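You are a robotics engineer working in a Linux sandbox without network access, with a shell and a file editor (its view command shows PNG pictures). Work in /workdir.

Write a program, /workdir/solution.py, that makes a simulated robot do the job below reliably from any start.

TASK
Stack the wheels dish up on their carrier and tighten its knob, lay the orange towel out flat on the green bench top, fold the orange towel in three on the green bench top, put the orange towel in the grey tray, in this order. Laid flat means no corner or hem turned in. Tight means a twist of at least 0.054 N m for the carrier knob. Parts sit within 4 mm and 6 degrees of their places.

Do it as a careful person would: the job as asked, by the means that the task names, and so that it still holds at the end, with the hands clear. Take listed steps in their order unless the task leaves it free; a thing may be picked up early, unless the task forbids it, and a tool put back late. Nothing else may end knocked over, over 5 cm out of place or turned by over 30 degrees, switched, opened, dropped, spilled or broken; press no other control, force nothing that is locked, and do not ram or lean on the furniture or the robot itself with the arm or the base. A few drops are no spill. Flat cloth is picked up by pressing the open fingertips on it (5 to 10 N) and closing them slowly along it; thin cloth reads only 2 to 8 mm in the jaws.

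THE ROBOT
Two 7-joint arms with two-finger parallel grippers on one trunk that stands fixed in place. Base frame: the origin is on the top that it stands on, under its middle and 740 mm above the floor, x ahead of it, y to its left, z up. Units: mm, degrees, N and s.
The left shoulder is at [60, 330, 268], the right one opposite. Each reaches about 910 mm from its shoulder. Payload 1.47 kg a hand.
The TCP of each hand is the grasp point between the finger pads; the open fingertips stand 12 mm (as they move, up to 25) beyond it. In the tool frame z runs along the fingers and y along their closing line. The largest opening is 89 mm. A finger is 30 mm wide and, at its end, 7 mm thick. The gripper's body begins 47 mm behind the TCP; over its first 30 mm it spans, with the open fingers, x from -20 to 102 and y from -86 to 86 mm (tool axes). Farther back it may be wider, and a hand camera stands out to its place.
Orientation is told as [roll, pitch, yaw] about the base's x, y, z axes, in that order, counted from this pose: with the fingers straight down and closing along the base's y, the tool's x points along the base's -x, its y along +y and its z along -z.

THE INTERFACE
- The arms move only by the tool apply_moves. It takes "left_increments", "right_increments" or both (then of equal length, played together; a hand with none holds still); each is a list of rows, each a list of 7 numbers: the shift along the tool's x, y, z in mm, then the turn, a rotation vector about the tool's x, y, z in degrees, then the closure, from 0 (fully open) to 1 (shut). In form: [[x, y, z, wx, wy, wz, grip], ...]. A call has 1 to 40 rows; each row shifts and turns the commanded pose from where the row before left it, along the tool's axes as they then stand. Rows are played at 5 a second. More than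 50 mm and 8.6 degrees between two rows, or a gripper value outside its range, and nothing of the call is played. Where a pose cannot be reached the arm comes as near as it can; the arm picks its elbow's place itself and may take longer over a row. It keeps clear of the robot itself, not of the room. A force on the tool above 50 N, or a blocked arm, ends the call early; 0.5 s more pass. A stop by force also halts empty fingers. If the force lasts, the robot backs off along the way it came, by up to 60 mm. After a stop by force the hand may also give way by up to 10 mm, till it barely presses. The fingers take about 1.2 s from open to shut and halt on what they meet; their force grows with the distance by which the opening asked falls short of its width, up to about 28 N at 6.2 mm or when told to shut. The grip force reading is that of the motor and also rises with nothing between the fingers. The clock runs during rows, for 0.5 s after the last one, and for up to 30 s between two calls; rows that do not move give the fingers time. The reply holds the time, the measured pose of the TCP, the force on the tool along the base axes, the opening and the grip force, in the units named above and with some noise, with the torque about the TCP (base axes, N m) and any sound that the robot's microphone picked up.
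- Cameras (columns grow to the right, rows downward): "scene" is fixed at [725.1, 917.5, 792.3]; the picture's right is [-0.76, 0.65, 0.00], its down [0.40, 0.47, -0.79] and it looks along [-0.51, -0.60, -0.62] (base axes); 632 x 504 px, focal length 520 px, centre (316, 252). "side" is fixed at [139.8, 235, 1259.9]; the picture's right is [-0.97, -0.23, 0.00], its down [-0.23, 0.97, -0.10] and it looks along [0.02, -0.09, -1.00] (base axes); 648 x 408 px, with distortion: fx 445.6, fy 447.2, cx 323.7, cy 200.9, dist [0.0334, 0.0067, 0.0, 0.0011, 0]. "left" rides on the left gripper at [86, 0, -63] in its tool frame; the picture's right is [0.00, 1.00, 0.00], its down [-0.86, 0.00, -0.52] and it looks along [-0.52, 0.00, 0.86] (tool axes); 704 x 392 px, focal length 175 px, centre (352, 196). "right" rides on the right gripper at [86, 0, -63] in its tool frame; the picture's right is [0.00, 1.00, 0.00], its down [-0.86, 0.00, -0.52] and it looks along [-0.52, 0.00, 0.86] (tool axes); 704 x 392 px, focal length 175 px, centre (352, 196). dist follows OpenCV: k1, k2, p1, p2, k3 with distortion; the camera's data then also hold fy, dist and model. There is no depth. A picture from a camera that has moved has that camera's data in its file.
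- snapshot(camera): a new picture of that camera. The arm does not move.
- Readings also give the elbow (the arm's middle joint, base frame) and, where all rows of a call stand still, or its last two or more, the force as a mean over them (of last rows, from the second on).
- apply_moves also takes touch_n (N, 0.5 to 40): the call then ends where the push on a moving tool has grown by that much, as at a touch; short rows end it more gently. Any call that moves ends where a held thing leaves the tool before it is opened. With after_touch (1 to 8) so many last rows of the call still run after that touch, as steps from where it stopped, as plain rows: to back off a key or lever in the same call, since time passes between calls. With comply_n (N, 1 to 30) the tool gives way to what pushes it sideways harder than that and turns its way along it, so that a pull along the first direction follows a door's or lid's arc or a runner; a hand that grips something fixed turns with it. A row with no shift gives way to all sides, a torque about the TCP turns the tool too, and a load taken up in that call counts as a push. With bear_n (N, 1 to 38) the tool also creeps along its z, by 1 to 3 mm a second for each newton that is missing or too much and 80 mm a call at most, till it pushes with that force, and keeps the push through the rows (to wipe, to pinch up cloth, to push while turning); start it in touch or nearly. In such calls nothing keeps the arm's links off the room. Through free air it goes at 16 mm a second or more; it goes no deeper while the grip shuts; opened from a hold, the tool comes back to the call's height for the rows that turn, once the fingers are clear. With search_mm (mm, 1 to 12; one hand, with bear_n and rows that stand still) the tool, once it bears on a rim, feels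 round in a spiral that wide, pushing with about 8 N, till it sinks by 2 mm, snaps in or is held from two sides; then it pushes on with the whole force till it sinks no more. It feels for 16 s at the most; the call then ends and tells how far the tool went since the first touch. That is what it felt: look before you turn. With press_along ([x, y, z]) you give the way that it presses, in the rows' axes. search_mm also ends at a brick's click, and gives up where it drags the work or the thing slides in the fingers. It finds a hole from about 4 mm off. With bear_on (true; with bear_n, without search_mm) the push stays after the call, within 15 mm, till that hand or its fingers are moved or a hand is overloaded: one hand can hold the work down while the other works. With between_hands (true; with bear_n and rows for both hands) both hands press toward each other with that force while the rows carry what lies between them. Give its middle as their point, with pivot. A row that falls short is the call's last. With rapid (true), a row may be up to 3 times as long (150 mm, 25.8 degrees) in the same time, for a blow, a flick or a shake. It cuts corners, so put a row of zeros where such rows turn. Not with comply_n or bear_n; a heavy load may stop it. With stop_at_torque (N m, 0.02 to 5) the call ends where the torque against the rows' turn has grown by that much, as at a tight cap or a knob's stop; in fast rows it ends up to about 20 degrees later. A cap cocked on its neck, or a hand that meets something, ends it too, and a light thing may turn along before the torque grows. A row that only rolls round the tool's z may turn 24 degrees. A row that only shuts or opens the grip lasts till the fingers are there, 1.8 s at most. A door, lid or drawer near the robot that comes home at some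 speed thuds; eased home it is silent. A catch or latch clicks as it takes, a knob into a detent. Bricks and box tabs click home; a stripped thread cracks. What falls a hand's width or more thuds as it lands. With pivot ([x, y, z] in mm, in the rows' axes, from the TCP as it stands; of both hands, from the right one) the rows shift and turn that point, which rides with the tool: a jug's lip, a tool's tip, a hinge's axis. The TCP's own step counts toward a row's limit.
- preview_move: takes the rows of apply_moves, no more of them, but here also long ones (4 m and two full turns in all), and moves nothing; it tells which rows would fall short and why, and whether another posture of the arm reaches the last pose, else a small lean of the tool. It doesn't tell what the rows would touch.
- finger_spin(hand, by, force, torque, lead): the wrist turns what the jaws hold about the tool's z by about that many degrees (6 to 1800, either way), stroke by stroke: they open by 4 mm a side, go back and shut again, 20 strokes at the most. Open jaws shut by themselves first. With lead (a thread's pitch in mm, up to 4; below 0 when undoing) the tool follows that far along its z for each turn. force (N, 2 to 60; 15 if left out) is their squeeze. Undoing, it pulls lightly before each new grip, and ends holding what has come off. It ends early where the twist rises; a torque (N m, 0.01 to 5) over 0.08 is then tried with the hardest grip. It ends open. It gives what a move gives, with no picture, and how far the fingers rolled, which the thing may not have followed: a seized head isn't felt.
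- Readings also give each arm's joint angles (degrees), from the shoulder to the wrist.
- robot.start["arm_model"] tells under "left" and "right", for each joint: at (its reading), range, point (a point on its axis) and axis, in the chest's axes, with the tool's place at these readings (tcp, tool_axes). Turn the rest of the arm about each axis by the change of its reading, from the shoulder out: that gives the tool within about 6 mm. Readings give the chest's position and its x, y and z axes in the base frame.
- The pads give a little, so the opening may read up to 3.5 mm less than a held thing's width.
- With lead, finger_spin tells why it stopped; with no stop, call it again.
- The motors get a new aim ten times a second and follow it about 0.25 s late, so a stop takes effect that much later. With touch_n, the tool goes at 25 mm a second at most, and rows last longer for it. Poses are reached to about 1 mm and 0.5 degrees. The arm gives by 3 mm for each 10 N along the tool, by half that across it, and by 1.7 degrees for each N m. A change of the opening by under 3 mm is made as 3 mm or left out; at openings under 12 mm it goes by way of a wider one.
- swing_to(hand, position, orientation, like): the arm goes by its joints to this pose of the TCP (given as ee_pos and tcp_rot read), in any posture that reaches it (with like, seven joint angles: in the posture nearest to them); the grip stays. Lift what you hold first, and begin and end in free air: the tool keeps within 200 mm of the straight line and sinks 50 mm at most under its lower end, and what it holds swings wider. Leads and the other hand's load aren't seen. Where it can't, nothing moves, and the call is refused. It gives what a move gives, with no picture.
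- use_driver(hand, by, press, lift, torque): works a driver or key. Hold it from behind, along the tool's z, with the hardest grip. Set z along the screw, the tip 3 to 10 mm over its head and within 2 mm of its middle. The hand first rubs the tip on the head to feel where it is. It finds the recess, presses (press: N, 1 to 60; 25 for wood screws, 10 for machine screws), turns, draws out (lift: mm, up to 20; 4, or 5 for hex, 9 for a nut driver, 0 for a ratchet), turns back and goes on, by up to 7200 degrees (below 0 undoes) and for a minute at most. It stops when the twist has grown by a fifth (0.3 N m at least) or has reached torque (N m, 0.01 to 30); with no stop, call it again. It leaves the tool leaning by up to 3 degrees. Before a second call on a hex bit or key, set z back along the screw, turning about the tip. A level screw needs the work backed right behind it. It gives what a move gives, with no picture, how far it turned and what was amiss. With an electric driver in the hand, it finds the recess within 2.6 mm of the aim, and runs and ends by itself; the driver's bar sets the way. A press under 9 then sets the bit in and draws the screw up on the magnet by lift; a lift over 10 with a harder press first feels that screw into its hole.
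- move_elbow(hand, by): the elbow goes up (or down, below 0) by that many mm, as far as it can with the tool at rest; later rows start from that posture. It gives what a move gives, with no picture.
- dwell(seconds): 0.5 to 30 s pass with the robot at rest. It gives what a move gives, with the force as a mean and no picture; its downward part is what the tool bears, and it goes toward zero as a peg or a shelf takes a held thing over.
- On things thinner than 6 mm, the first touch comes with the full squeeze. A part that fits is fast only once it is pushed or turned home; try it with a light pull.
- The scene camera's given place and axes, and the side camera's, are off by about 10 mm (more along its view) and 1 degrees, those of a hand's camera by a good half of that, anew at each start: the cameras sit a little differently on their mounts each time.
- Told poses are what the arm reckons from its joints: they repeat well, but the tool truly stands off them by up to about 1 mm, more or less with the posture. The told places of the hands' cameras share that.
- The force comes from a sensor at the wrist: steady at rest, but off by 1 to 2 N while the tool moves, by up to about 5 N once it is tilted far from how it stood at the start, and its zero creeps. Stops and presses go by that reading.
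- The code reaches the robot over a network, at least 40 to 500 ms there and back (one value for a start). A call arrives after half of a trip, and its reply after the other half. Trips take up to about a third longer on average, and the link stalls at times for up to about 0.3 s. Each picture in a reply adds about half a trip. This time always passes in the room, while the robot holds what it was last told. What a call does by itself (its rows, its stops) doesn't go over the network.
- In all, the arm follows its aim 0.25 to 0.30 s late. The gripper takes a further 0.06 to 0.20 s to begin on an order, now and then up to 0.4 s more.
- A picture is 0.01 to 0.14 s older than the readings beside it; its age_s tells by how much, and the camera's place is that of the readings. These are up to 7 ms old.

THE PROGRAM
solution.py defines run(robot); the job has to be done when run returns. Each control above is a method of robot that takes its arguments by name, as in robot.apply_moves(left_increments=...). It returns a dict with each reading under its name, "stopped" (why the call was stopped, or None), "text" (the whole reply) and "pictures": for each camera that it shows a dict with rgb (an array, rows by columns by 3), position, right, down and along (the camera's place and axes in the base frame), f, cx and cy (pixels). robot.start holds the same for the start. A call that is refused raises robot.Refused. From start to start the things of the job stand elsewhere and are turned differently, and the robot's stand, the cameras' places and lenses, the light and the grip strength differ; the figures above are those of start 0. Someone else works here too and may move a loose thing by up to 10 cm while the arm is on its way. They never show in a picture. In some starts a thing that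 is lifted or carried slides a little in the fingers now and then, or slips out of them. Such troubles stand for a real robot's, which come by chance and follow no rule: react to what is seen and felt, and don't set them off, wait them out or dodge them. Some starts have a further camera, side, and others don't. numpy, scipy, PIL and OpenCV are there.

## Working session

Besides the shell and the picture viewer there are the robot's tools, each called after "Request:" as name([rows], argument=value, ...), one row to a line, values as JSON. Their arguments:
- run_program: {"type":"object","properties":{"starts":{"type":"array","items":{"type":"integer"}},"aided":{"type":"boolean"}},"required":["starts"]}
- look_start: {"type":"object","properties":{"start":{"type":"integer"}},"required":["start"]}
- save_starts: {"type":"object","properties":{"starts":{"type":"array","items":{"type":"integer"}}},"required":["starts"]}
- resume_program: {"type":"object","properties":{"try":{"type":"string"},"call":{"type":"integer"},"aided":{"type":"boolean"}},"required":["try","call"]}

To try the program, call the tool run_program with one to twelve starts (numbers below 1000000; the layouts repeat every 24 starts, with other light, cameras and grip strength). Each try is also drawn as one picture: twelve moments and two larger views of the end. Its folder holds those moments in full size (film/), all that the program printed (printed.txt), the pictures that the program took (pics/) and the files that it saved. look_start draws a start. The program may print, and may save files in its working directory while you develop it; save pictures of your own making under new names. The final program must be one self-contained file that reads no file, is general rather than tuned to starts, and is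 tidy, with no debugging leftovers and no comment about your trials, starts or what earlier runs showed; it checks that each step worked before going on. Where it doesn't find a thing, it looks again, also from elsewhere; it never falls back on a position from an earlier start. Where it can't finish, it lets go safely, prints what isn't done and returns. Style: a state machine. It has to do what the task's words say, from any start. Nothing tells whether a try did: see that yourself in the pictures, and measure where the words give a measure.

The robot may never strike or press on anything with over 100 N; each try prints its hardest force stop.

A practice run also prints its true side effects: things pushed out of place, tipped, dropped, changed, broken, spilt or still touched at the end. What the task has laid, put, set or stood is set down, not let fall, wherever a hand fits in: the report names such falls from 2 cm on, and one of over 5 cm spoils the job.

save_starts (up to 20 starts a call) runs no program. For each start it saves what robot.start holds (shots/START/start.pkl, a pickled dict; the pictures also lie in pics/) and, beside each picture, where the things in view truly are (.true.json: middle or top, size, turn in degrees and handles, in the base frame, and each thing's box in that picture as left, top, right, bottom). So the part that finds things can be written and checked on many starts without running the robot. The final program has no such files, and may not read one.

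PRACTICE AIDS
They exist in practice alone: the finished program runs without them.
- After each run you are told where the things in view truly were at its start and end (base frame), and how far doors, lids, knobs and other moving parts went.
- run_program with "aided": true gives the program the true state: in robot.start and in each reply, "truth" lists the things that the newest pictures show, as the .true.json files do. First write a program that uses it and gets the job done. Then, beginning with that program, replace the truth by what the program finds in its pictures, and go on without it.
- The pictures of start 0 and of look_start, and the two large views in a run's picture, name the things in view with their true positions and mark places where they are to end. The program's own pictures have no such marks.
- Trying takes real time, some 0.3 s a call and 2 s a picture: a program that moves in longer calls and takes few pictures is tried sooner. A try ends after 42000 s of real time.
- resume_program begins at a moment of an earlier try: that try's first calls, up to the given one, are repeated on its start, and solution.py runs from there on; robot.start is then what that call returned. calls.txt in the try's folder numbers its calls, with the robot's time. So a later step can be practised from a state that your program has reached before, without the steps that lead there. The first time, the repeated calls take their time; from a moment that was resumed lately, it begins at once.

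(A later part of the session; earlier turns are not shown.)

```bash
cd /workdir; cat src/d_wheels.py
```

```text
# ------------------------------------------------------------------------- the wheels and knob

class State(Enum):
    SURVEY = auto()
    CHECK_CARRIER = auto()
    PICK_PART = auto()
    TURN_OVER = auto()
    SET_ASIDE = auto()
    BRING_OVER_ROD = auto()
    THREAD_WHEEL = auto()
    START_KNOB = auto()
    TIGHTEN_KNOB = auto()
    CHECK_TOWEL = auto()
    LIFT_TOWEL = auto()
    LAY_TOWEL = auto()
    SMOOTH_TOWEL = auto()
    FOLD_TOWEL = auto()
    SCOOP_TOWEL = auto()
    STOW_TOWEL = auto()
    CHECK_TRAY = auto()
    FREE_HANDS = auto()
    DONE = auto()


# A kind of part: its size, where its middle lies in the jaws, and how wide they open round it.
Part = namedtuple("Part", "name radius height offset opening mask")
WHEEL = Part("wheel", WHEEL_RADIUS, WHEEL_HEIGHT, (-1.0, 0.0, 18.5), OPEN, View.hub_mask)
KNOB = Part("knob", KNOB_RADIUS, KNOB_HEIGHT, (0.0, 0.0, 20.0), 62.0, View.knob_mask)
Grasp = namedtuple("Grasp", "part hand tilt")

ROD_CLEARING_TILT = 22.0  # lets the rod pass the palm while the lower two wheels go down
ANY_TILT = (0.0, 11.0, -12.0, ROD_CLEARING_TILT, -25.0, 32.0)
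KNOB_TORQUE = 0.08
KNOB_GRIP_LEVEL = STACK_TOP + 32.0  # keeps the fingertips off the top wheel
THREAD_TURNS = 6.3
TURNING_TILTS = np.linspace(-52.0, 33.0, 5)

# A loose part that is not upright: by how many quarter turns, and the bearing of its axis if that is known.
Toppled = namedtuple("Toppled", "part place quarters axis", defaults=(None,))


def grasp_offset(grasp):
    """Where the part's middle lies in the tool frame; a steep grasp keeps the fingertips off the bench."""
    part, slant = grasp.part, math.radians(abs(grasp.tilt))
    deepest = (part.height / 2 - 2.5 - 15.0 * math.sin(slant)) / math.cos(slant)
    return part.offset[:2] + (max(part.offset[2], tip_length(2 * part.radius) - deepest),)


def grasp_pose(grasp, place, bottom, heading):
    """The pose(s) that hold the part level over the place, with its underside at the given height."""
    middle = at_height(place, bottom + grasp.part.height / 2)
    return pose_holding(middle, grasp_offset(grasp), heading, compass(heading) * grasp.tilt)


def quarter_turn(part, place, heading, is_lying):
    """The poses that tip a part a quarter turn about the closing line, held by the corners of the fingertips."""
    flat, slant = part.height / 2, math.radians(-TURNING_TILTS[0])
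    before, after = (part.radius, flat) if is_lying else (flat, part.radius)
    to_corner = min((before - 2.5 - 3.5 * math.cos(slant)) / math.sin(slant), 15.0)
    offset = (to_corner - 15.0, 0.0, tip_length(2 * part.radius) - 3.5)
    heights = (before, *[part.radius + 12.0] * 3, after + 6.0)
    return np.stack([pose_holding(at_height(place, z), offset, heading, compass(heading) * tilt)
                     for z, tilt in zip(heights, TURNING_TILTS)])


def attempt_key(grasp, place):
    return (grasp, *np.round(place / 40.0))


class CarrierWork:
    """The states that stack the wheels and screw the knob down."""

    def __init__(self, cell):
        self.cell, self.arms = cell, cell.arms
        self.grasp = self.picked_at = self.toppled = None
        self.attempts = Counter()  # of each grasp at each place, since the last part went on
        self.knob_is_on = self.knob_is_tight = False

    # Planning.

    def best_heading(self, grasp, place, bottoms):
        """(room, heading) for holding the part over the place at each of the heights."""
        headings = azimuth(grasp.hand, place) + HEADINGS
        present = self.arms.aim[grasp.hand][3]
        headings[np.abs(headings - present).argmin()] = np.clip(present, headings[0], headings[-1])
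        poses = np.stack([grasp_pose(grasp, place, bottom, headings) for bottom in bottoms])
        blocks = self.cell.blocks(but=place)
        room = Body(grasp.hand, poses, grasp.part.opening).room(blocks).min(0)
        score = np.minimum(room, 24.0) - 0.02 * np.abs(headings - present)
        if self.cell.towel is not None:
            heap = Block(self.cell.towel, 140.0, 60.0)
            score += 0.1 * np.minimum(heap.distance(point_on(poses[0], CAMERA)) - 30.0, 0.0)
        return room[score.argmax()], headings[score.argmax()]

    def pick_heading(self, grasp, place):
        return self.best_heading(grasp, place, (0.0, 50.0))

    def rod_heading(self, grasp):
        seat = FOOT_HEIGHT + self.cell.stacked * WHEEL_HEIGHT
        return self.best_heading(grasp, self.cell.carrier, (seat, ROD_TOP + 20.0))

    def plan_turn(self, toppled):
        """(room, hand, heading) for turning a part over where it lies; the wrist swings best across the arm."""
        options = []
        for hand in HANDS:
            headings = azimuth(hand, toppled.place) + HEADINGS
            poses = np.concatenate([quarter_turn(toppled.part, toppled.place, headings, is_lying) for is_lying in (False, True)])
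            room = Body(hand, poses, toppled.part.opening).room(self.cell.blocks(but=toppled.place)).min(0)
            room -= np.maximum(60.0 - np.abs(HEADINGS), 0.0)
            if toppled.axis is not None:
                room -= np.maximum(np.abs(wrap(headings - toppled.axis, 180.0)) - 15.0, 0.0)
            if self.cell.towel is not None:
                room = np.minimum(room, length(point_on(poses[-1], CAMERA)[:, :2] - self.cell.towel) - 120.0)
            score = np.minimum(room, 6.0) - 0.1 * np.abs(np.abs(HEADINGS) - 105.0)
            score -= 0.02 * abs(length(toppled.place - SHOULDER[hand][:2]) - 450.0)
            options.append((score.max(), room[score.argmax()], hand, headings[score.argmax()]))
        return max(options)[1:]

    def tilts_for_rod(self):
        if self.cell.stacked == WHEEL_COUNT:
            return (0.0,)
        return (ROD_CLEARING_TILT,) if self.cell.stacked < 2 else ANY_TILT[:-1]

    def choose_spot(self):
        """A free spot where the held part can be set down, and taken up again for the rod."""
        cell, part = self.cell, self.grasp.part
        onward = max((Grasp(part, hand, tilt) for hand in HANDS for tilt in self.tilts_for_rod()),
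                     key=lambda grasp: self.rod_heading(grasp)[0])
        spots = level_grid((130.0, -260.0), (471.0, 521.0), 20.0, 0.0).reshape(-1, 3)[:, :2]
        free = cell.clearance(spots)
        if cell.towel is not None:
            free = np.minimum(free, length(spots - cell.towel) - 140.0)
        reach = np.maximum(*[np.abs(length(spots - SHOULDER[grasp.hand][:2]) - 450.0) for grasp in (self.grasp, onward)])
        merit = np.minimum(free, 85.0) - 0.03 * length(spots - MID_BENCH) - 0.5 * np.maximum(reach - 190.0, 0.0)

        def room(spot):
            turning = self.plan_turn(self.toppled._replace(place=spot, axis=None))[0] + 5.0 if self.toppled else math.inf
            return min(self.pick_heading(self.grasp, spot)[0], self.pick_heading(onward, spot)[0], turning, 10.0)

        return max(spots[np.argsort(-merit)[:15]], key=room)

    def choose_grasp(self):
        """(grasp, place, whether the part can go to the rod in that grasp)."""
        part, places = (KNOB, [self.cell.knob]) if self.cell.stacked == WHEEL_COUNT else (WHEEL, self.cell.wheels)
        grasps = [Grasp(part, hand, tilt) for hand in HANDS for tilt in ANY_TILT]
        at_rod = {grasp: self.rod_heading(grasp)[0] for grasp in grasps if grasp.tilt in self.tilts_for_rod()}
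        enough = min(max(at_rod.values()) - 1.0, 6.0)
        options = []
        for grasp in grasps:
            for place in places:
                room = self.pick_heading(grasp, place)[0]
                direct = at_rod.get(grasp, -math.inf) >= enough and room >= 4.0
                score = (100.0 * direct + min(room, at_rod[grasp] if direct else room, 20.0) - 0.1 * abs(grasp.tilt)
                         - 0.01 * length(place - self.cell.carrier) - 0.005 * length(place - self.arms.aim[grasp.hand][:2])
                         - 60.0 * max(self.attempts[attempt_key(grasp, place)] - 1, 0))
                options += [(score, grasp, place, direct)] * int(room > -12.0)
        if not options:
            raise Setback(f"the {part.name} is out of reach")
        return max(options, key=lambda option: option[0])[1:]

    # Sensing.

    def holds_part(self):
        grasp = self.grasp
        least = grasp and (grasp.part.height if self.toppled else 2 * grasp.part.radius)
        return bool(grasp) and self.arms.holds(grasp.hand) and least - 5.0 < self.arms.width(grasp.hand) < 2 * grasp.part.radius + 5.0

    def place_in_jaws(self, view):
        """The pixel in the middle of the held part's coloured face."""
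        face = point_on(self.arms.pose(self.grasp.hand), np.add(grasp_offset(self.grasp), (0, 0, -10)))
        return patch_middle(self.grasp.part.mask(view), view.project(face))

    def underside(self):
        return point_on(self.arms.pose(self.grasp.hand), grasp_offset(self.grasp))[2] - self.grasp.part.height / 2

    def lower_to(self, bottom, step, force):
        hand = self.grasp.hand
        drop = self.underside() - bottom + self.arms.aim[hand][2] - self.arms.pose(hand)[2]
        return self.arms.move(hand, raised(self.arms.aim[hand], -drop), step=step, touch_n=force)

    def find_rod(self):
        """Dab the knob down at places round the aim until the rod's tip goes into its bore."""
        hand, tip_level = self.grasp.hand, ROD_TOP
        over, near, far = self.arms.aim[hand], compass(np.arange(0.0, 720.0, 144.0)), compass(np.arange(30.0, 360.0, 45.0))
        for offset in [(0.0, 0.0), *(1.3 * near), *(2.4 * far), (0.0, 0.0)]:
            self.arms.move(hand, shifted(over, offset))
            if not self.lower_to(ROD_TOP - 9.0, 1.5, 5.0) or not self.holds_part():
                return False
            print("DEV knob", self.underside().round(1))
            if self.underside() < tip_level - 2.5:
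                return True
            tip_level = np.clip(self.underside(), tip_level, ROD_TOP + 2.0)
        return False

    def let_go(self, rise):
        hand, opening = self.grasp.hand, min(2 * self.grasp.part.radius + 22.0, OPEN)
        self.arms.move(hand, self.arms.aim[hand], raised(self.arms.aim[hand], rise), opening=opening, step=25.0)

    # States.

    def check_carrier(self):
        cell = self.cell
        view = cell.look_down_on([cell.carrier], 205.0, hands=[self.grasp.hand] if self.grasp else HANDS)
        if not cell.see_carrier(view):
            raise Setback("the carrier is not where it was")
        self.knob_is_on = any(ring_share(view, view.knob_mask(), cell.carrier, 10.0, STACK_TOP + KNOB_HEIGHT + rise) > 0.7
                              for rise in (0.0, 8.0)) and cell.stacked == WHEEL_COUNT
        if self.knob_is_on:
            return State.CHECK_TOWEL if self.knob_is_tight else State.TIGHTEN_KNOB
        cell.stacked, self.knob_is_tight = count_stack(view, cell.carrier), False
        if cell.stacked < WHEEL_COUNT and not cell.wheels:
            raise Setback("no loose wheel is in view")
        if cell.stacked == WHEEL_COUNT and cell.knob is None:
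            raise Setback("the knob is not in view")
        return State.PICK_PART

    def pick_part(self):
        cell, arms = self.cell, self.arms
        grasp, place, direct = self.choose_grasp()
        part, hand = grasp.part, grasp.hand
        heading = self.pick_heading(grasp, place)[1]
        self.attempts[attempt_key(grasp, place)] += 1
        cell.go({hand: grasp_pose(grasp, place, 42.0, heading)}, opening=part.opening)
        seen, quarters = (cell.see_wheel if part is WHEEL else cell.see_knob)(hand, place)
        if length(seen - place) > 9.0:
            return State.PICK_PART
        axis = self.toppled.axis if self.toppled and quarters == 1 else None
        self.toppled = Toppled(part, seen, quarters, axis) if quarters else None
        if self.toppled and (part is WHEEL or grasp.tilt == 0.0) and self.plan_turn(self.toppled)[0] > 0.0:
            return State.TURN_OVER
        self.grasp, pose = grasp, grasp_pose(grasp, seen, 0.0, heading)
        arms.settle(hand, raised(pose, 24.0))
        if arms.move(hand, raised(arms.aim[hand], -24.0), step=5.0, touch_n=4.0):
            arms.move(hand, raised(pose, 42.0))
            return State.PICK_PART
        arms.grip(hand, 0.0)
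        if not self.holds_part():
            self.let_go(42.0)
            return State.PICK_PART
        self.picked_at = self.place_in_jaws(cell.look(hand))
        cell.forget(seen)
        arms.move(hand, raised(pose, 50.0), step=20.0)
        return State.BRING_OVER_ROD if direct and not self.toppled else State.SET_ASIDE

    def turn_over(self):
        """Tip a toppled part on by quarter turns, setting it down between the open jaws after each."""
        arms, (part, place, quarters, _) = self.arms, self.toppled
        _, hand, heading = self.plan_turn(self.toppled)
        self.grasp, self.toppled = Grasp(part, hand, 0.0), None
        turns = [quarter_turn(part, place, heading, is_lying) for is_lying in (False, True)[-quarters:]]
        print("DEV turn", hand, round(heading - azimuth(hand, place)), quarters, place.round())
        self.cell.go({hand: raised(turns[0][0], 45.0)}, opening=part.opening)
        self.attempts.clear()
        for poses in turns:
            arms.settle(hand, raised(poses[0], 30.0 if poses is turns[0] else 8.0))
            arms.move(hand, raised(arms.aim[hand], poses[0][2] - arms.pose(hand)[2]), step=4.0, touch_n=4.0)
            arms.grip(hand, 0.0)
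            print("DEV turn width", arms.width(hand))
            if not self.holds_part():
                self.toppled = Toppled(part, place, 1, heading + 90.0)
                break
            if arms.move(hand, raised(poses[0], 12.0), *poses[1:], step=10.0, turn=6.0):
                break
            arms.move(hand, raised(poses[-1], -9.0), step=1.5, touch_n=3.0)
            arms.move(hand, arms.aim[hand], raised(poses[2], -6.0), opening=2 * part.radius + 14.0)
        arms.move(hand, arms.aim[hand], raised(arms.aim[hand], 50.0), opening=part.opening, step=25.0)
        return State.CHECK_CARRIER

    def set_aside(self):
        """Set the part down, to take it up anew."""
        if not self.holds_part():
            raise Setback(f"the {self.grasp.part.name} slipped out")
        cell, grasp, spot = self.cell, self.grasp, self.choose_spot()
        cell.go({grasp.hand: grasp_pose(grasp, spot, 45.0, self.pick_heading(grasp, spot)[1])}, load=grasp.part.radius)
        self.lower_to(12.0, 5.0, 6.0)
        self.lower_to(-8.0, 2.0, 3.0)
        self.let_go(60.0)
        if grasp.part is WHEEL:
            cell.wheels.append(spot)
        else:
            cell.knob = spot
        self.toppled = None
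        return State.CHECK_CARRIER

    def bring_over_rod(self):
        if not self.holds_part():
            raise Setback(f"the {self.grasp.part.name} slipped out")
        cell, grasp = self.cell, self.grasp
        expected, heading = cell.carrier, self.rod_heading(grasp)[1]
        cell.go({grasp.hand: grasp_pose(grasp, expected, ROD_TOP + 24.0, heading)}, load=grasp.part.radius)
        view = cell.look(grasp.hand)
        slid = length(self.place_in_jaws(view) - self.picked_at)
        print("DEV slid", slid, self.picked_at)
        if slid > 3.0 + 0.5 * len(self.attempts) ** 1.5 or not cell.see_carrier(view):
            return State.SET_ASIDE
        if length(cell.carrier - expected) > 9.0:
            return State.BRING_OVER_ROD
        self.arms.settle(grasp.hand, grasp_pose(grasp, cell.carrier, ROD_TOP + 5.0, heading))
        return State.THREAD_WHEEL if grasp.part is WHEEL else State.START_KNOB

    def thread_wheel(self):
        arms, hand = self.arms, self.grasp.hand
        seat = FOOT_HEIGHT + self.cell.stacked * WHEEL_HEIGHT
        over_rod = arms.aim[hand][2] + 19.0
        if self.lower_to(max(ROD_TOP - 24.0, seat + 6.0), 3.0, 4.0) and self.holds_part():
            arms.move(hand, *[arms.aim[hand]] * 5, bear_n=8.0, search_mm=5.0)
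        for force in (10.0, 14.0, 18.0, 22.0):
            if self.holds_part() and self.underside() > seat + 7.0:
                self.lower_to(seat + 4.0, 5.0, force)
        if self.holds_part() and self.underside() > seat + 1.0:
            self.lower_to(seat - 2.0, 1.5, 4.0)
        if not self.holds_part():
            self.let_go(over_rod - arms.aim[hand][2])
            raise Setback("the wheel slipped out")
        if self.underside() > seat + 12.0:
            arms.move(hand, raised(arms.aim[hand], over_rod - arms.aim[hand][2]), step=10.0)
            return State.SET_ASIDE
        self.let_go(over_rod - arms.aim[hand][2])
        self.attempts.clear()
        return State.CHECK_CARRIER

    def start_knob(self):
        """Set the knob on the rod and run it most of the way down, in long strokes of the wrist."""
        arms, hand = self.arms, self.grasp.hand
        last, first = self.stroke_range(hand, arms.aim[hand])
        self.roll_to(first, arms.aim[hand][2])
        if not self.find_rod():
            arms.move(hand, raised(arms.aim[hand], 32.0))
            return State.SET_ASIDE
        to_turn = 360.0 * (THREAD_TURNS - 0.5)
        while True:
            stroke = min(first - last, to_turn)
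            to_turn -= stroke
            stopped = self.roll_to(first - stroke, arms.aim[hand][2] - THREAD_PITCH * stroke / 360.0,
                                   stop_at_torque=2.0 * KNOB_TORQUE)
            arms.grip(hand, 2 * KNOB_RADIUS + 15.0)
            if stopped or min(stroke, to_turn) < 45.0:
                return State.TIGHTEN_KNOB
            self.roll_to(first, max(arms.aim[hand][2], KNOB_GRIP_LEVEL))
            arms.grip(hand, 0.0)
            if not self.holds_part():
                self.let_go(40.0)
                raise Setback("the knob came off the rod")

    def tighten_knob(self):
        cell, arms = self.cell, self.arms
        self.grasp = self.grasp if self.grasp and self.grasp.part is KNOB else max(
            (Grasp(KNOB, hand, 0.0) for hand in HANDS), key=lambda grasp: self.rod_heading(grasp)[0])
        hand = self.grasp.hand
        if length(arms.aim[hand][:2] - cell.carrier) > 4.0 or self.underside() > ROD_TOP + 10.0:
            over = grasp_pose(self.grasp, cell.carrier, ROD_TOP + 30.0, self.rod_heading(self.grasp)[1])
            cell.go({hand: over}, opening=KNOB.opening)
            arms.settle(hand, over)
            self.lower_to(STACK_TOP + 3.0, 5.0, 4.0)
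        self.roll_to(np.mean(self.stroke_range(hand, arms.aim[hand])), KNOB_GRIP_LEVEL)
        reply = cell.robot.finger_spin(hand=hand, by=900, force=15, torque=KNOB_TORQUE, lead=THREAD_PITCH)
        arms.take_over(reply, hand)
        self.knob_is_tight = "twist" in (reply["stopped"] or "")
        self.let_go(40.0)
        return State.CHECK_CARRIER

    def stroke_range(self, hand, pose):
        """The least and greatest heading to which the upright hand can roll freely at this pose."""
        turns = np.arange(-360.0, 361.0, 6.0)
        poses = np.tile(pose, (len(turns), 1))
        poses[:, 3] += turns
        room = Body(hand, poses, 2 * KNOB_RADIUS + 15.0).room(self.cell.blocks(but=self.cell.carrier))
        barred = turns[room < min(room[len(turns) // 2] - 10.0, 8.0)]
        return pose[3] + barred[barred < 0].max() + 6.0, pose[3] + barred[barred > 0].min() - 6.0

    def roll_to(self, heading, z, **options):
        pose = self.arms.aim[self.grasp.hand].copy()
        pose[2:4] = z, heading
        return self.arms.move(self.grasp.hand, pose, turn=23.0, rapid=True, **options)
```

```bash
cd /workdir; cat src/e_cloth.py
```

```text
# ---------------------------------------------------------------------------- handling cloth

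TIP = (0.0, 0.0, tip_length(0.0))
PINCH_OPENING, PINCH_FORCE = 34.0, 6.5
SCOOP_TRIAL = (25.0, 65.0)  # how far a scooped end is drawn back and up, to see that it all comes along

# Where a hand pinches the cloth, and the bearing of the hem there, from the right hand to the left.
Hold = namedtuple("Hold", "point hem")

# A station is [x, y, z, bearing, span]: the middle between the fingertips that hold a hem, the
# bearing from the right hand to the left, and their distance, which is 0 for a single hand.


def pinch_options(hand, hold, floor, blocks, onward):
    """The best poses, with their scores, in which the fingers stand on the cloth and close across its hem.

    The hand is to have room there, above there, and after each of the `onward` shifts.
    """
    side, twist, tilt = (grid.ravel() for grid in np.meshgrid(
        (0.0, 180.0), np.arange(-60.0, 61.0, 15.0), np.arange(-30.0, 31.0, 7.5)))
    ahead = azimuth(hand, hold.point)
    heading = ahead + wrap(hold.hem + 90.0 - 90.0 * SIDE[hand] + side + twist - ahead)
    edge = TIP + np.outer(np.sign(tilt), (9.0, 0.0, 0.0))
    poses = pose_holding(at_height(hold.point, floor), edge, heading, compass(heading) * tilt[:, None])
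    rooms = Body(hand, np.stack([poses, raised(poses, 60.0), *(shifted(poses, by) for by in onward)]), PINCH_OPENING).room(blocks)
    scores = (np.minimum(rooms[:2].min(0) - 15.0, 0.0) + 10.0 * np.minimum(rooms[:2].min(0) - 3.0, 0.0)
              + 0.5 * np.minimum(rooms.min(0), 0.0) - 0.2 * np.abs(twist) - 0.4 * np.abs(tilt) - side / 45.0)
    best = np.argsort(-scores)[:30]
    return poses[best], scores[best]


def pinch_doubt(cell, point):
    """What speaks against a pinch here: the bench's edge, a rigid thing between the jaws, earlier misses."""
    straddled = PINCH_OPENING / 2 + 8.0 - min((block.gap(point) for block in cell.blocks()), default=math.inf)
    misses = sum(length(point - miss) < 12.0 for miss in cell.missed_pinches)
    return 2.0 * max(18.0 - cell.bench.margin(point), 0.0) + 300.0 * (straddled > 0.0) + 15.0 * misses ** 2


def plan_clasp(cell, holds, onward=()):
    """The best clasp for these holds; its score is 0 at best."""
    options = {hand: pinch_options(hand, hold, cell.floor(hold.point), cell.blocks(), onward) for hand, hold in holds.items()}
    doubt = sum(pinch_doubt(cell, hold.point) for hold in holds.values())
    if len(holds) == 1:
        (hand, (poses, scores)), = options.items()
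        return Clasp(cell, holds, {hand: poses[0]}, scores[0] - doubt)
    (left, left_scores), (right, right_scores) = options["left"], options["right"]
    gaps = Body("left", left[:, None], PINCH_OPENING).gap_to(Body("right", right[None], PINCH_OPENING))
    scores = left_scores[:, None] + right_scores + 2.0 * np.minimum(gaps + 8.0, 0.0)
    row, column = np.unravel_index(scores.argmax(), scores.shape)
    return Clasp(cell, holds, {"left": left[row], "right": right[column]}, scores.max() - doubt)


def cheapest_chain(costs, options, start):
    """The index of one option for each step, so that their costs and the changes between them are least."""
    changes = 0.004 * length(options[:, None] - options) ** 2
    total, came_from = costs[0] + 0.004 * length(options - start) ** 2, []
    for cost in costs[1:]:
        sums = total[:, None] + changes
        came_from.append(sums.argmin(0))
        total = sums.min(0) + cost
    chain = [total.argmin()]
    for links in reversed(came_from):
        chain.append(links[chain[-1]])
    return chain[::-1]


def closely_spaced(stations, step=45.0):
    """The stations after the first, with more between those that lie far apart."""
    stations = np.asarray(stations, float)
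    counts = np.ceil(np.abs(np.diff(stations, axis=0) * [1, 1, 1, 3, 0.5]).max(1) / step + 1e-6).astype(int)
    return np.concatenate([resampled(stations[index:index + 2], count + 1)[1:] for index, count in enumerate(counts)])


class Clasp:
    """One hand or both holding a hem."""

    WRISTS = np.array([(twist, x, y) for twist in range(-75, 76, 25) for x in range(-48, 49, 12)
                       for y in range(-48, 49, 12) if math.hypot(x, y) < 55], float)
    UNTWISTED = WRISTS[WRISTS[:, 0] == 0.0]

    def __init__(self, cell, holds, poses, score=0.0):
        self.cell, self.arms, self.holds, self.poses, self.score = cell, cell.arms, holds, dict(poses), score
        self.wrists = self.WRISTS  # the twists and leans to choose from while carrying
        tips = np.array([point_on(poses[hand], TIP) for hand in HANDS if hand in poses])
        line = tips[0, :2] - tips[-1, :2]
        hem = bearing(line) if len(holds) == 2 else next(iter(holds.values())).hem
        self.station = np.array([*tips.mean(0), hem, length(line)])
        self.to_hem = {hand: poses[hand][3] - hem - wrap(hold.hem - hem) for hand, hold in holds.items()}

    def plan(self, stations):
        """(score, path of each hand) through the stations, with the wrists turned aside no more than needed."""
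        stations = closely_spaced([self.station, *stations])
        steps, twists, leans = np.arange(len(stations)), self.wrists[:, 0], self.wrists[:, 1:]
        unease = 0.05 * np.abs(twists) + (0.06 + 0.3 * (stations[:, 2:3] < 40.0)) * length(leans)
        poses, bodies, rooms, paths, scores = {}, {}, {}, {}, {}
        for hand in self.holds:
            tips = stations[:, :3] + np.pad(SIDE[hand] * stations[:, 4:] / 2 * compass(stations[:, 3]), ((0, 0), (0, 1)))
            poses[hand] = pose_holding(tips[:, None], TIP, stations[:, 3:4] + self.to_hem[hand] + twists, leans)
            bodies[hand] = Body(hand, poses[hand], PINCH_OPENING)
            rooms[hand] = bodies[hand].room(self.cell.blocks())
        for hand in (2 * list(self.holds))[:2 * len(self.holds) - 1]:
            room, start = rooms[hand], self.poses[hand][3:] - (self.station[3] + self.to_hem[hand], 0.0, 0.0)
            if OTHER[hand] in paths:
                other = Body(OTHER[hand], paths[OTHER[hand]][:, None], PINCH_OPENING)
                room = np.minimum(room, bodies[hand].gap_to(other) + 10.0)
            chain = cheapest_chain(unease + np.maximum(12.0 - room, 0.0), self.wrists, start)
            paths[hand] = poses[hand][steps, chain]
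            scores[hand] = min(room[steps, chain].min() - 8.0, 0.0) - unease[steps, chain].mean()
        return sum(scores.values()), paths

    def carry(self, stations, step=28.0):
        score, paths = self.plan(stations)
        print("DEV carry", round(score, 1), np.round(stations[-1]))
        if score < -70.0:
            raise Setback("there is no clear way for the towel")
        if len(paths) == 1:
            self.cell.make_way(*next(iter(paths.items())))
        stopped = self.arms.follow(paths, step=step)
        if stopped or any(length(self.arms.pose(hand) - path[-1]) > 22.0 for hand, path in paths.items()):
            raise Setback(stopped or "an arm fell short with the towel")
        self.station, self.poses = np.array(stations[-1], float), {hand: path[-1] for hand, path in paths.items()}

    def shift(self, *shifts, **how):
        """Move the hands alike, by each of the shifts from where they are."""
        return self.arms.follow({hand: [shifted(self.arms.aim[hand], by) for by in shifts] for hand in self.holds}, **how)

    def is_holding(self):
        return all(self.arms.holds(hand) for hand in self.holds)

    def press(self, outline, opening, force):
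        """Set the fingertips on the cloth; tell whether it still lay there."""
        cell, arms = self.cell, self.arms
        cell.go({hand: raised(pose, 60.0) for hand, pose in self.poses.items()}, opening=opening)
        hand = next(iter(self.holds))
        if not outline.is_still_in(cell.look(hand), self.holds[hand].point):
            return False
        arms.aim.update({hand: arms.pose(hand) for hand in self.holds})
        stopped = arms.follow({hand: [raised(pose, 24.0), pose] for hand, pose in self.poses.items()}, step=(18.0, 4.0))
        if stopped:
            raise Setback(stopped)
        self.bear_down(force)
        print("DEV pinch", [pose.round() for pose in self.poses.values()])
        return True

    def bear_down(self, force):
        arms = self.arms
        for _ in range(5):
            lack = {hand: force - arms.force(hand)[2] for hand in self.holds}
            if max(map(abs, lack.values())) < 2.0:
                break
            arms.follow({hand: [raised(arms.aim[hand], -0.3 * lack[hand])] for hand in self.holds})

    def take(self, outline):
        """Press the open fingertips on the cloth and close them; tell whether every hand has it."""
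        misses = self.cell.missed_pinches
        self.cell.missed_pinches = misses + [hold.point for hold in self.holds.values()]
        if not self.press(outline, PINCH_OPENING, PINCH_FORCE):
            return False
        self.shift(*[(0.0, 0.0)] * 5, opening=[*np.linspace(PINCH_OPENING, 14.0, 4)[1:], 0.0, 0.0])
        print("DEV widths", [self.arms.width(hand) for hand in self.holds])
        self.cell.missed_pinches = misses + [hold.point for hand, hold in self.holds.items() if not self.arms.holds(hand)]
        if not self.is_holding():
            self.let_go()
        return self.is_holding()

    def slide_range(self, way, most):
        """How far, up to `most`, the hands have room to slide this way."""
        runs = np.arange(0.0, most + 1.0, 5.0)
        shifts = np.pad(np.outer(runs, compass(way)), ((0, 0), (0, 4)))
        room = np.min([Body(hand, pose + shifts, 16.0).room(self.cell.blocks()) for hand, pose in self.poses.items()], axis=0)
        return runs[np.logical_and.accumulate(room >= min(room[0], 3.0))].max()

    def slide(self, by):
        """Slide the fingertips along the bench, parting a little, and lift them off."""
        apart = 4.0 * compass(self.station[3])
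        goals = {hand: [shifted(self.arms.aim[hand], by + SIDE[hand] * apart)] for hand in self.holds}
        self.arms.follow(goals, step=5.0, touch_n=20.0)
        self.shift((0.0, 0.0), (0.0, 0.0, 70.0), step=20.0)

    def stretch(self):
        """Part the hands until the hem between them is just taut."""
        arms, outward = self.arms, compass(self.station[3]) / 2
        arms.follow({hand: [shifted(arms.aim[hand], SIDE[hand] * outward * (TOWEL_LENGTH - self.station[4]))] for hand in HANDS},
                    step=3.0, touch_n=2.0)
        self.poses = dict(arms.aim)
        self.station[4] = length(point_on(self.poses["left"], TIP) - point_on(self.poses["right"], TIP)) - 4.0

    def let_go(self):
        self.shift((0.0, 0.0), (0.0, 0.0), (0.0, 0.0, 70.0), opening=PINCH_OPENING, step=25.0)

    def remaining(self):
        """The clasp of those hands that still hold the cloth, as they stand now."""
        arms = self.arms
        poses = {hand: arms.aim[hand] for hand in self.holds if arms.holds(hand)}
        return Clasp(self.cell, {hand: Hold(pose[:2], pose[3] - self.to_hem[hand]) for hand, pose in poses.items()}, poses)


class Scoop(Clasp):
    """One hand taking all layers at the end of a folded strip: the inner finger pins them down, and the
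    outer one sweeps in along the bench from beyond their edge."""

    WRISTS = Clasp.UNTWISTED
    ALL_LAYERS = (5.2, 8.7)  # in the jaws; with more, a loop props them and the lower layers fall out

    def __init__(self, cell, hand, edge, end, side, twist, opening):
        """`end` is the bearing from the strip to its `edge`; `side` tells which finger is the inner one."""
        self.hand, self.edge, self.side, self.opening, outward = hand, edge, side, opening, compass(end + twist)
        self.ways_tried = []  # of laying it down
        beyond = edge + (4.0 + 15.0 * abs(compass(twist)[1])) * compass(end)
        pin = at_height(beyond - opening * outward, cell.floor(edge) + 3.0)
        self.gathered = (edge - pin[:2]) @ compass(end)
        heading = azimuth(hand, pin) + wrap(end + twist - 90.0 * side - azimuth(hand, pin))
        pose = pose_holding(pin, self.inner_tip(opening), heading, self.dip(opening) * outward)
        room = Body(hand, np.stack([pose, raised(pose, 60.0)]), opening).room(cell.blocks()).min()
        score = min(room - 15.0, 0.0) + 10.0 * min(room - 3.0, cell.bench.margin(beyond) - 18.0, 0.0)
        super().__init__(cell, {hand: Hold(pose[:2], end)}, {hand: pose}, score)
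        self.station[:3] = pin

    def inner_tip(self, opening):
        return 0.0, self.side * opening / 2, tip_length(opening)

    @staticmethod
    def dip(opening):
        """The lean that keeps the outer fingertip on the bench while the inner one stands on the layers."""
        return min(math.degrees(4.0 / (opening + 7.0)), 8.0)

    def sweep(self, openings, lean=(0.0, 0.0)):
        """Move the jaws through these openings with the inner fingertip at rest."""
        aim = self.arms.aim[self.hand]
        pin, outward = point_on(aim, self.inner_tip(max(self.arms.opening[self.hand], 7.0))), compass(aim[3] + 90.0 * self.side)
        poses = [pose_holding(pin, self.inner_tip(width), aim[3], lean + self.dip(width) * outward) for width in np.maximum(openings, 7.0)]
        self.arms.move(self.hand, *poses, opening=openings)

    def is_holding(self):
        return self.arms.holds(self.hand) and self.ALL_LAYERS[0] < self.arms.width(self.hand) < self.ALL_LAYERS[1]

    def take(self, outline):
        """Scoop the end up and lift it a little; put it back unless all its layers come along."""
        if not self.press(outline, self.opening, 7.0):
            return False
        self.sweep([*np.arange(self.opening - 4.0, 13.0, -4.0), 0.0, 0.0])
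        shut = self.poses[self.hand] = self.arms.aim[self.hand]
        print("DEV scoop", self.arms.width(self.hand))
        if self.is_holding():
            self.shift((*(-SCOOP_TRIAL[0] * compass(self.station[3])), SCOOP_TRIAL[1]), step=16.0)
            print("DEV scoop", self.arms.width(self.hand))
        if self.is_holding() and not self.left_a_layer():
            return True
        self.arms.move(self.hand, raised(shut, 2.0), step=16.0)
        self.let_go(self.opening + 8.0)
        return False

    def go_on_from_here(self):
        pose = self.poses[self.hand] = self.arms.aim[self.hand]
        self.station = np.array([*point_on(pose, TIP), pose[3] - self.to_hem[self.hand], 0.0])

    def left_a_layer(self):
        """Whether cloth still lies on the bench where the lifted end was."""
        view = self.cell.look(self.hand)
        places = self.edge + turned(level_grid((-14.0, -40.0), (-5.0, 41.0), 4.0, 0.0).reshape(-1, 3)[:, :2], self.station[3])
        points = np.column_stack([places, np.full(len(places), self.cell.floor(self.edge))])
        print("DEV left", view.sample(view.towel_mask(), points, 0.0).mean().round(2), self.cell.robot.n)
        return view.sample(view.towel_mask(), points, 0.0).mean() > 0.8

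    def let_go(self, opening=54.0, lean=(0.0, 0.0)):
        """Sweep the gathered end out flat again and lift the fingers off."""
        self.sweep([*np.arange(16.0, opening, 8.0), opening], lean)
        self.shift((0.0, 0.0, 70.0), step=25.0)


def lay_stations(centre, way, hem, span, hang, gathered=27.0, drag=24.0):
    """Stations that lay a hanging cloth down round the centre, the hands going the given way.

    So much of its length is `gathered` in the jaws, and by `drag` it is drawn along once it lies.
    """
    profile = np.array([(0.0, 1.08, drag + 36.0), (0.0, 1.01, drag + 30.0), (0.21, 0.9, drag), (0.36, 0.8, drag), (0.6, 0.6, drag),
                        (0.78, 0.42, drag), (0.93, 0.18, drag), (1.0, 0.06, 24.0), (1.0, 0.012, 0.0)])
    laid, hanging, still_to_drag = profile.T
    places = centre + np.outer(laid * (hang - gathered) - still_to_drag - hang / 2, compass(way))
    return np.column_stack([places, hanging * (hang - gathered), np.broadcast_to((hem, span), places.shape)])


def approach(clasp, start, goal, hang):
    """Stations that bring a hanging cloth from one station to above another, clear of tray and carrier."""
    stations = resampled([start, goal], 9)
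    if len(clasp.holds) == 1:
        stations[1:-1, :2] = [within_reach(*clasp.holds, station, 290.0, math.inf) for station in stations[1:-1]]
    near = [Block(station[:2], 0.0, 0.0, (station[4] / 2 + 45.0, 45.0), station[3]).gap(clasp.cell.carrier) < WHEEL_RADIUS
            for station in stations]
    stations[1:-1, 2] = hang + np.where(np.convolve(near, np.ones(5), "same")[1:-1] > 0, STACK_TOP, TRAY_HEIGHT)
    return [np.array([*start[:2], stations[1, 2] / 2 + start[2] / 2, *start[3:]]), *stations[1:-1:2]]


def choose_site(cell, hang, span):
    """The best free place to lay the towel: clear of things, and with its corners in easy reach."""
    pitch = 5.0
    grid = level_grid((-50.0, -560.0), (600.0, 620.0), pitch, 0.0)[..., :2]
    clearance, around = cell.clearance(grid).astype(np.float32), level_grid((-210, -210), (211, 211), pitch, 0.0)
    best = (-math.inf, None)
    for angle in np.arange(-75.0, 76.0, 5.0):
        shape = Block((0.0, 0.0), 0.0, 0.0, (hang / 2, span / 2), angle).gap(around) < pitch / 2
        free = cv2.erode(clearance, shape.astype(np.uint8), borderValue=-100.0)
        score = 0.6 * np.minimum(free, 50.0) + 2.5 * np.minimum(free, 18.0) - 0.1 * abs(angle) - 0.01 * length(grid - cell.towel)
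        for hand, corner in zip(2 * HANDS, oblong_corners(Oblong(0.0, angle, hang, span), 15.0)):
            own, other, trunk, carrier = (length(grid + corner - place[:2]) for place in (
                SHOULDER[hand], SHOULDER[OTHER[hand]], np.zeros(2), cell.carrier))
            strains = (260.0 - own, own - 620.0, 240.0 - other, 170.0 - trunk, 150.0 - carrier)
            score -= 0.003 * sum(np.maximum(strain, 0.0) ** 2 for strain in strains)
        if score.max() > best[0]:
            best = (score.max(), Oblong(grid.reshape(-1, 2)[score.argmax()], angle, hang, span))
    return best[1]
```

```bash
cd /workdir; cat src/f_towel.py
```

```text
# --------------------------------------------------------------------------------- the towel

HEM_INSET = 12.0  # of a pinch, from the edge of the cloth
CREASE_AT = 115.0  # a third of the towel's length, less what the bends take up
STRIP_HANG = 240.0  # of the folded towel, held by one end
SCOOPS = ((20.0, 56.0), (-20.0, 66.0), (-25.0, 52.0), (30.0, 70.0), (10.0, 62.0))  # twist and opening, tried in turn
MOST_DRAGS = 4

# The two corners of a short hem, and by how many mm it misses lying flat (below 0 where it does).
Hem = namedtuple("Hem", "left right flaw")


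def corner_hold(corner, line):
    """A hold just inside the corner, across whichever of its sides runs more nearly along the line."""
    turn = min((wrap(bearing(arm) - line, 180.0) for arm in corner.arms), key=abs)
    return Hold(corner.point + corner.inward * (17.0 if corner.merit > 0.6 else 23.0), line + turn)


def pair_merit(outline, one, two):
    """How much two corners look like the ends of one short hem."""
    line, apart = two.point - one.point, length(two.point - one.point)
    aimed = [max(arm @ unit(way * line) for arm in corner.arms) for corner, way in ((one, 1), (two, -1))]
    steps = (one.index - two.index) % len(outline.points)
    run = Outline.STEP * min(steps, len(outline.points) - steps)
    whole = math.exp(-((apart - TOWEL_WIDTH) / 14.0) ** 2 - ((run - apart) / 25.0) ** 2)
    return (one.merit + two.merit + 0.4 * sum(aimed) + whole
            - max(run - 290.0, 0.0) / 70.0 - max(170.0 - run, 0.0) / 50.0 - max(apart - 275.0, 0.0) / 100.0)


def ends_of(oblong):
    """The middles of the two short sides, by their bearings."""
    return {end: oblong.centre + compass(end) * oblong.length / 2 for end in (oblong.angle, oblong.angle + 180.0)}


def lift_stations(station, middle, hang):
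    """Stations that draw a lying cloth up over its middle without dragging it."""
    return [np.array([*(station[:2] + part * (middle - station[:2])), z, station[3], 0.94 * station[4]])
            for part, z in ((0.0, station[2] + 35.0), (0.3, 0.55 * hang), (1.0, hang + 10.0))]


def fold_shifts(way, travel):
    """Shifts that carry a crease `travel` along the way, high enough to lift the trailing layer off the rest."""
    return [np.array([*(compass(way) * run), z]) for run, z in (
        (5.0, 25.0), (50.0, 60.0), (110.0, 92.0), (travel - 74.0, 80.0), (travel - 39.0, 57.0), (travel - 12.0, 27.0), (travel, 8.0))]


class TowelWork:
    """The states that lay the towel out, fold it and put it in the tray."""

    def __init__(self, cell):
        self.cell, self.arms = cell, cell.arms
        self.outline = self.shape = self.clasp = None
        self.lay_side = self.drag_way = 0.0
        self.lifts = self.drags = self.scoops = 0
        self.spreads = []  # how much of the towel lay open at each lift by two corners
        self.tail = np.zeros(2)  # the direction of the hem that was laid down first
        self.was_flat = self.is_pleated = self.is_stowed = False

    # Sensing.

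    def see_towel(self):
        cell = self.cell
        if cell.towel is None:
            raise Setback("the towel is not in view")
        long_way = self.shape.angle if self.shape else 0.0
        size = (TOWEL_WIDTH, TOWEL_LENGTH / 3) if self.is_pleated else (TOWEL_LENGTH, TOWEL_WIDTH)
        for z in (245.0, 300.0):
            view = cell.look_down_on(oblong_corners(Oblong(cell.towel, long_way, *size), -30.0), z)
            self.outline = Outline(view, cell.towel, cell.floor(cell.towel) + (6.0 if self.is_pleated else 2.0))
            moved = length(self.outline.box.centre - cell.towel)
            cell.towel, long_way = self.outline.box[:2]
            if self.outline.is_whole and moved < 90.0:
                break
        self.shape = self.outline.box
        cell.notice_moves(view)
        print("DEV outline", np.round([*cell.towel, *self.outline.box[1:], self.outline.area / 910.0]), self.outline.is_whole)

    def see_hem(self, way):
        """The short hem on that side, from right above it, where a raised edge does not look longer."""
        box = self.shape
        strip = Oblong(box.centre + compass(way) * box.length / 2, way, 0.0, box.width)
        outline = Outline(self.cell.look_down_on(oblong_corners(strip, -30.0), 170.0, ahead=75.0), box.centre)
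        left, right = outline.tip(way + 45.0), outline.tip(way - 45.0)
        flaws = (TOWEL_WIDTH - 14.0 - length(left - right), outline.hollow(left, right) - 7.0,
                 outline.bluntness(way + 45.0) - 8.5, outline.bluntness(way - 45.0) - 8.5,
                 -3.0 - self.cell.clearance(resampled([left, right], 20)).min())
        print("DEV hem", round(way), np.round(flaws))
        return Hem(left, right, max(flaws))

    def spread(self):
        """The share of the towel's area that its outline covers."""
        return self.outline.area / (TOWEL_LENGTH * TOWEL_WIDTH)

    def is_spread(self):
        """Whether the towel is nearly all open, and nearly all on the free bench."""
        return (self.spread() > 0.85 and abs(self.shape.width - TOWEL_WIDTH) < 24.0
                and self.cell.clearance(self.outline.points).min() > -25.0)

    def is_flat(self):
        """Whether all four sides are full and all four corners square. If not, the worse hem is to trail."""
        ahead, behind = self.see_hem(self.drag_way), self.see_hem(self.drag_way + 180.0)
        side_flaw = TOWEL_LENGTH - 14.0 - min(length(ahead.left - behind.right), length(ahead.right - behind.left))
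        print("DEV flat", np.round([length(ahead.left - behind.right), length(ahead.right - behind.left)]), round(max(ahead.flaw, behind.flaw, side_flaw), 1))
        if ahead.flaw > max(behind.flaw, 0.0):
            self.drag_way += 180.0
        return max(ahead.flaw, behind.flaw, side_flaw) < 3.0 * (self.drags > 1) + max(self.lifts - 12, 0)

    def is_folded(self, slack):
        """Whether the outline is that of the towel folded in three."""
        box = self.outline.box
        print("DEV shape", np.round(box[2:]), round(self.outline.area / (box.length * box.width), 3))
        return (max(abs(box.length - TOWEL_WIDTH), abs(box.width - TOWEL_LENGTH / 3)) < slack
                and self.outline.area > (box.length - slack / 2) * (box.width - slack / 2))

    def hangs_by_one_hand(self):
        return bool(self.clasp) and len(self.clasp.holds) == 2 and sum(map(self.arms.holds, HANDS)) == 1

    def may_stow_again(self):
        return isinstance(self.clasp, Scoop) and self.clasp.is_holding() and len(self.clasp.ways_tried) < 4

    # Planning.

    def is_stuck(self):
        """Whether lifting by two corners has stopped opening the towel any further."""
        patience = 2 if self.spread() < 0.7 else 6
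        return len(self.spreads) > patience and max(self.spreads[-patience:]) < max(self.spreads[:-patience]) + 0.03

    def choose_corners(self):
        """A clasp of two corners that share a hem, best not the one held last, else of the best single corner."""
        cell, corners = self.cell, self.outline.corners()
        pairs = sorted(((pair_merit(self.outline, one, two) + 0.2 * self.tail @ unit(one.point + two.point - 2 * cell.towel), one, two)
                        for one, two in product(corners, corners)
                        if length(one.point - two.point) > 140.0 and abs(bearing(one.point - two.point) - 90.0) < 89.0),
                       key=lambda pair: -pair[0])
        options = [(merit, {"left": corner_hold(one, bearing(one.point - two.point)),
                            "right": corner_hold(two, bearing(one.point - two.point))})
                   for merit, one, two in pairs[:5] if not self.is_stuck()]
        options += [(0.5 * corner.merit, {hand: corner_hold(corner, bearing(corner.inward) + 90.0)})
                    for corner in corners for hand in HANDS]
        options += [(-0.5, {hand: Hold(cell.towel, 90.0)}) for hand in HANDS]
        clasps = [(merit, plan_clasp(cell, holds)) for merit, holds in options]
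        print("DEV corners", [(round(merit, 1), round(clasp.score)) for merit, clasp in clasps[:5]])
        return max(clasps, key=lambda pair: pair[0] + 0.012 * pair[1].score + 0.03 * min(pair[1].score + 35.0, 0.0))[1]

    def inside_hem(self, point, inward, inset):
        """The point on the line through the given one that lies `inset` inside the outline."""
        line = point + np.outer(np.arange(-20.0, 45.0), compass(inward))
        return next((place for place in line if self.outline.depth(place) >= 0.0), point) + inset * compass(inward)

    def hem_clasps(self, box, inward, inset, margins, onward=()):
        """Two-handed clasps of the hem from which `inward` leads over the cloth, each margin in from its ends."""
        middle = box.centre - compass(inward) * box.length / 2
        for hem in (hem for hem in (wrap(inward + 90.0), wrap(inward - 90.0)) if abs(wrap(hem - 90.0)) < 110.0):
            for margin in margins:
                ends = {hand: middle + SIDE[hand] * compass(hem) * (box.width / 2 - margin) for hand in HANDS}
                clasp = plan_clasp(self.cell, {hand: Hold(self.inside_hem(ends[hand], inward, inset), hem) for hand in HANDS}, onward)
                clasp.score -= 0.3 * (margin - margins[0])
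                yield clasp

    def free_run(self, box, way, most):
        """How far, up to `most`, the towel can move this way and stay clear of things."""
        hem, runs = resampled(oblong_corners(box._replace(angle=way))[:2], 20), np.arange(5.0, most + 1.0, 5.0)
        least = min(14.0, self.cell.clearance(hem).min() - 3.0)
        clear = self.cell.clearance(hem + runs[:, None, None] * compass(way)).min(1) > least
        return runs[np.logical_and.accumulate(clear)].max(initial=0.0)

    def lay_options(self, site):
        """(merit, way, stations) for laying the hanging towel on the site, best with room to drag it back."""
        hem, span = self.clasp.station[3:]
        ends = [hem + wrap(site.angle + 90.0 - hem)] if span else [
            hem + wrap(site.angle + 90.0 - hem, 180.0) + turn for turn in (-180.0, 0.0, 180.0)]
        for end in ends:
            for merit, way in ((0.0, end + self.lay_side), (-40.0, end - self.lay_side)):
                for beyond in {0.0, self.free_run(site, way, 45.0 - self.free_run(site, way + 180.0, 25.0))}:
                    lay = lay_stations(site.centre + beyond * compass(way), way, end, span, site.length)
                    stations = [*approach(self.clasp, self.clasp.station, lay[0], site.length), *lay]
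                    yield merit + 0.2 * beyond + self.clasp.plan(stations)[0], way, stations

    def drag_option(self, way):
        """(run, clasp) for drawing the towel along this way by the hem on that side."""
        clasp = max(self.hem_clasps(self.shape, way + 180.0, 30.0, (30.0, 50.0)), key=lambda clasp: clasp.score)
        return clasp.slide_range(way, self.free_run(self.shape, way, 45.0)) * (clasp.score > -70.0), clasp

    def scoop_options(self, edges):
        """Every way to scoop at these edges, each given under its bearing from the strip."""
        return [Scoop(self.cell, hand, edges[end], end, side, *SCOOPS[self.scoops % len(SCOOPS)])
                for hand, end, side in product(HANDS, edges, (-1.0, 1.0))]

    def stow_option(self, scoop, start, way):
        """(merit, stations to the tray, stations into it) for laying the hanging strip down along this way.

        Its tail is drawn over the tray's rim, which keeps it from tucking under. The fingertips stay
        just off the tray's floor, which they would drag along.
        """
        cell, ahead = self.cell, azimuth(scoop.hand, self.cell.tray.centre) - scoop.to_hem[scoop.hand]
        lay = lay_stations(cell.tray.centre + 7.0 * compass(way), way, ahead + wrap(way - ahead), 0.0, TOWEL_WIDTH, scoop.gathered, 56.0)
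        lay[:, 2] += np.where(lay[:, 2] > 20.0, TRAY_HEIGHT, TRAY_FLOOR + 2.0)
        lay = np.insert(lay, -1, raised(lay[-1], 7.0), axis=0)
        there = [*approach(scoop, start, lay[0], STRIP_HANG), raised(lay[0], 20.0)]
        cramped = 0.1 * max(-cell.bench.margin(lay[0]), 0.0) + 0.5 * max(110.0 - length(lay[0, :2] - cell.carrier), 0.0)
        return scoop.plan([start, *there, *lay])[0] - cramped - 0.02 * abs(lay[0, 3] - start[3]), there, lay

    def stow_way(self, scoop):
        """(merit, way) of the better direction in which to lay the strip into the tray."""
        start, angle = lift_stations(scoop.station, self.shape.centre, STRIP_HANG)[-1], self.cell.tray.angle
        return max((self.stow_option(scoop, start, way)[0] - 60.0 * sum(abs(wrap(way - tried)) < 90.0 for tried in scoop.ways_tried), way)
                   for way in (angle, angle + 180.0))

    # States.

    def check_towel(self):
        self.see_towel()
        self.is_pleated = self.is_pleated and self.is_folded(36.0 if self.scoops else 28.0)
        if self.is_pleated:
            return State.SCOOP_TOWEL
        self.drag_way += wrap(self.shape.angle - self.drag_way, 180.0)
        self.was_flat = self.is_spread() and self.is_flat()
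        if self.was_flat and self.drags:
            return State.FOLD_TOWEL
        return State.SMOOTH_TOWEL if self.is_spread() and self.drags < MOST_DRAGS else State.LIFT_TOWEL

    def lift_towel(self):
        """Lift the towel by its corners and let it hang out."""
        self.spreads.append(self.spread())
        clasp = self.clasp = self.choose_corners()
        self.lifts += 1
        self.spreads *= len(clasp.holds) == 2
        self.lay_side = math.copysign(90.0, wrap(bearing(clasp.station[:2] - self.cell.towel) - clasp.station[3]))
        if not clasp.take(self.outline):
            return State.CHECK_TOWEL
        clasp.carry(lift_stations(clasp.station, self.cell.towel, TOWEL_LENGTH))
        if len(clasp.holds) == 2:
            clasp.stretch()
        if not clasp.is_holding():
            raise Setback("the towel slipped out")
        return State.LAY_TOWEL

    def lay_towel(self):
        """Lay the hanging towel down on a free place, with the same side up as it was taken."""
        if not self.clasp.is_holding():
            self.clasp = self.clasp.remaining()
            self.cell.go(self.clasp.poses)
        by_long_side = self.clasp.station[4] > TOWEL_WIDTH
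        site = choose_site(self.cell, *((TOWEL_WIDTH, TOWEL_LENGTH) if by_long_side else (TOWEL_LENGTH, TOWEL_WIDTH)))
        _, way, stations = max(self.lay_options(site), key=lambda option: option[0])
        print("DEV site", np.round([*site.centre, site.angle, self.clasp.station[4]]))
        print("DEV side", "same" if abs(way - stations[-1][3] - self.lay_side) < 1 else "flip", round(way))
        self.clasp.carry(stations)
        self.clasp.let_go()
        self.cell.towel, self.shape, self.tail = site.centre, site, compass(way + 180.0)
        self.drag_way, self.drags = way + 180.0, 0
        return State.CHECK_TOWEL

    def smooth_towel(self):
        """Draw the towel along the bench by one hem, under the fingertips, so that the rest pulls straight."""
        way = self.drag_way
        run, clasp = self.drag_option(way)
        if run < 25.0 and not self.was_flat and self.drag_option(way + 180.0)[0] > run:
            way += 180.0
            run, clasp = self.drag_option(way)
        print("DEV drag", round(way), run, round(clasp.score))
        if run < 15.0:
            return State.FOLD_TOWEL if self.was_flat else State.LIFT_TOWEL
        if clasp.press(self.outline, 16.0, 4.5):
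            clasp.slide(run * compass(way))
        self.drags += 1
        return State.CHECK_TOWEL

    def fold_towel(self):
        """Pinch up a crease a third of the way along and carry it to the far hem, which pleats the towel in three."""
        shape, options, self.scoops = self.shape, [], 0
        for way in (shape.angle, shape.angle + 180.0):
            strip = Oblong(shape.centre + compass(way) * TOWEL_LENGTH / 3, way + 90.0, TOWEL_WIDTH, TOWEL_LENGTH / 3)
            in_reach = max(scoop.score for scoop in self.scoop_options(ends_of(strip)))
            shifts = fold_shifts(way, shape.length - CREASE_AT - 12.0)
            for clasp in self.hem_clasps(shape, way, CREASE_AT, (25.0, 45.0, 60.0), shifts[2::2]):
                clasp.wrists, stations = Clasp.UNTWISTED, [shifted(clasp.station, by) for by in shifts]
                options.append((clasp.score + clasp.plan(stations)[0] + 0.5 * in_reach, clasp, stations, strip))
        _, clasp, stations, strip = max(options, key=lambda option: option[0])
        print("DEV fold", round(strip.angle - 90), round(clasp.score), round(clasp.station[4]))
        if clasp.take(self.outline):
            clasp.carry(stations, step=16.0)
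            clasp.let_go()
            self.cell.towel, self.shape, self.is_pleated = strip.centre, strip, True
        return State.CHECK_TOWEL

    def scoop_towel(self):
        """Take the folded towel by one end and let it hang."""
        cell, shape = self.cell, self.shape
        if not self.scoops:
            cell.look_at_tray()
        edges = {end: self.inside_hem(edge, end + 180.0, 0.0) for end, edge in ends_of(shape).items()}
        scoop = self.clasp = max(self.scoop_options(edges), key=lambda scoop: scoop.score + self.stow_way(scoop)[0])
        print("DEV stow", scoop.hand, round(scoop.station[3]), round(scoop.score), np.round(self.stow_way(scoop)))
        self.scoops += 1
        if not scoop.take(self.outline):
            return State.CHECK_TOWEL
        high = lift_stations(scoop.station, shape.centre, STRIP_HANG)[1:]
        scoop.go_on_from_here()
        scoop.carry(high, step=24.0)
        if not scoop.is_holding():
            raise Setback("a layer of the towel slipped out")
        return State.STOW_TOWEL

    def stow_towel(self):
        """Bring the hanging strip to the tray, see that the tray is still there, and lay the strip into it."""
        cell, scoop = self.cell, self.clasp
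        scoop.go_on_from_here()
        way = self.stow_way(scoop)[1]
        scoop.ways_tried.append(way)
        scoop.carry(self.stow_option(scoop, scoop.station, way)[1])
        cell.notice_moves(cell.look(scoop.hand))
        way += wrap(cell.tray.angle - way, 180.0)
        scoop.carry(self.stow_option(scoop, scoop.station, way)[2], step=20.0)
        scoop.let_go(lean=scoop.poses[scoop.hand][4:])
        cell.towel = cell.tray.centre
        return State.CHECK_TRAY

    def check_tray(self):
        cell = self.cell
        self.outline = Outline(cell.look_at_tray(), cell.towel, TRAY_FLOOR + 6.0)
        self.is_stowed = self.is_folded(36.0) and tray_outline(cell.tray).gap(self.outline.points).max() < 1.0
        print("DEV outline", np.round([*self.outline.box.centre, *self.outline.box[1:], self.outline.area / 910.0]), self.is_stowed)
        return State.DONE if self.is_stowed else State.CHECK_TOWEL
```

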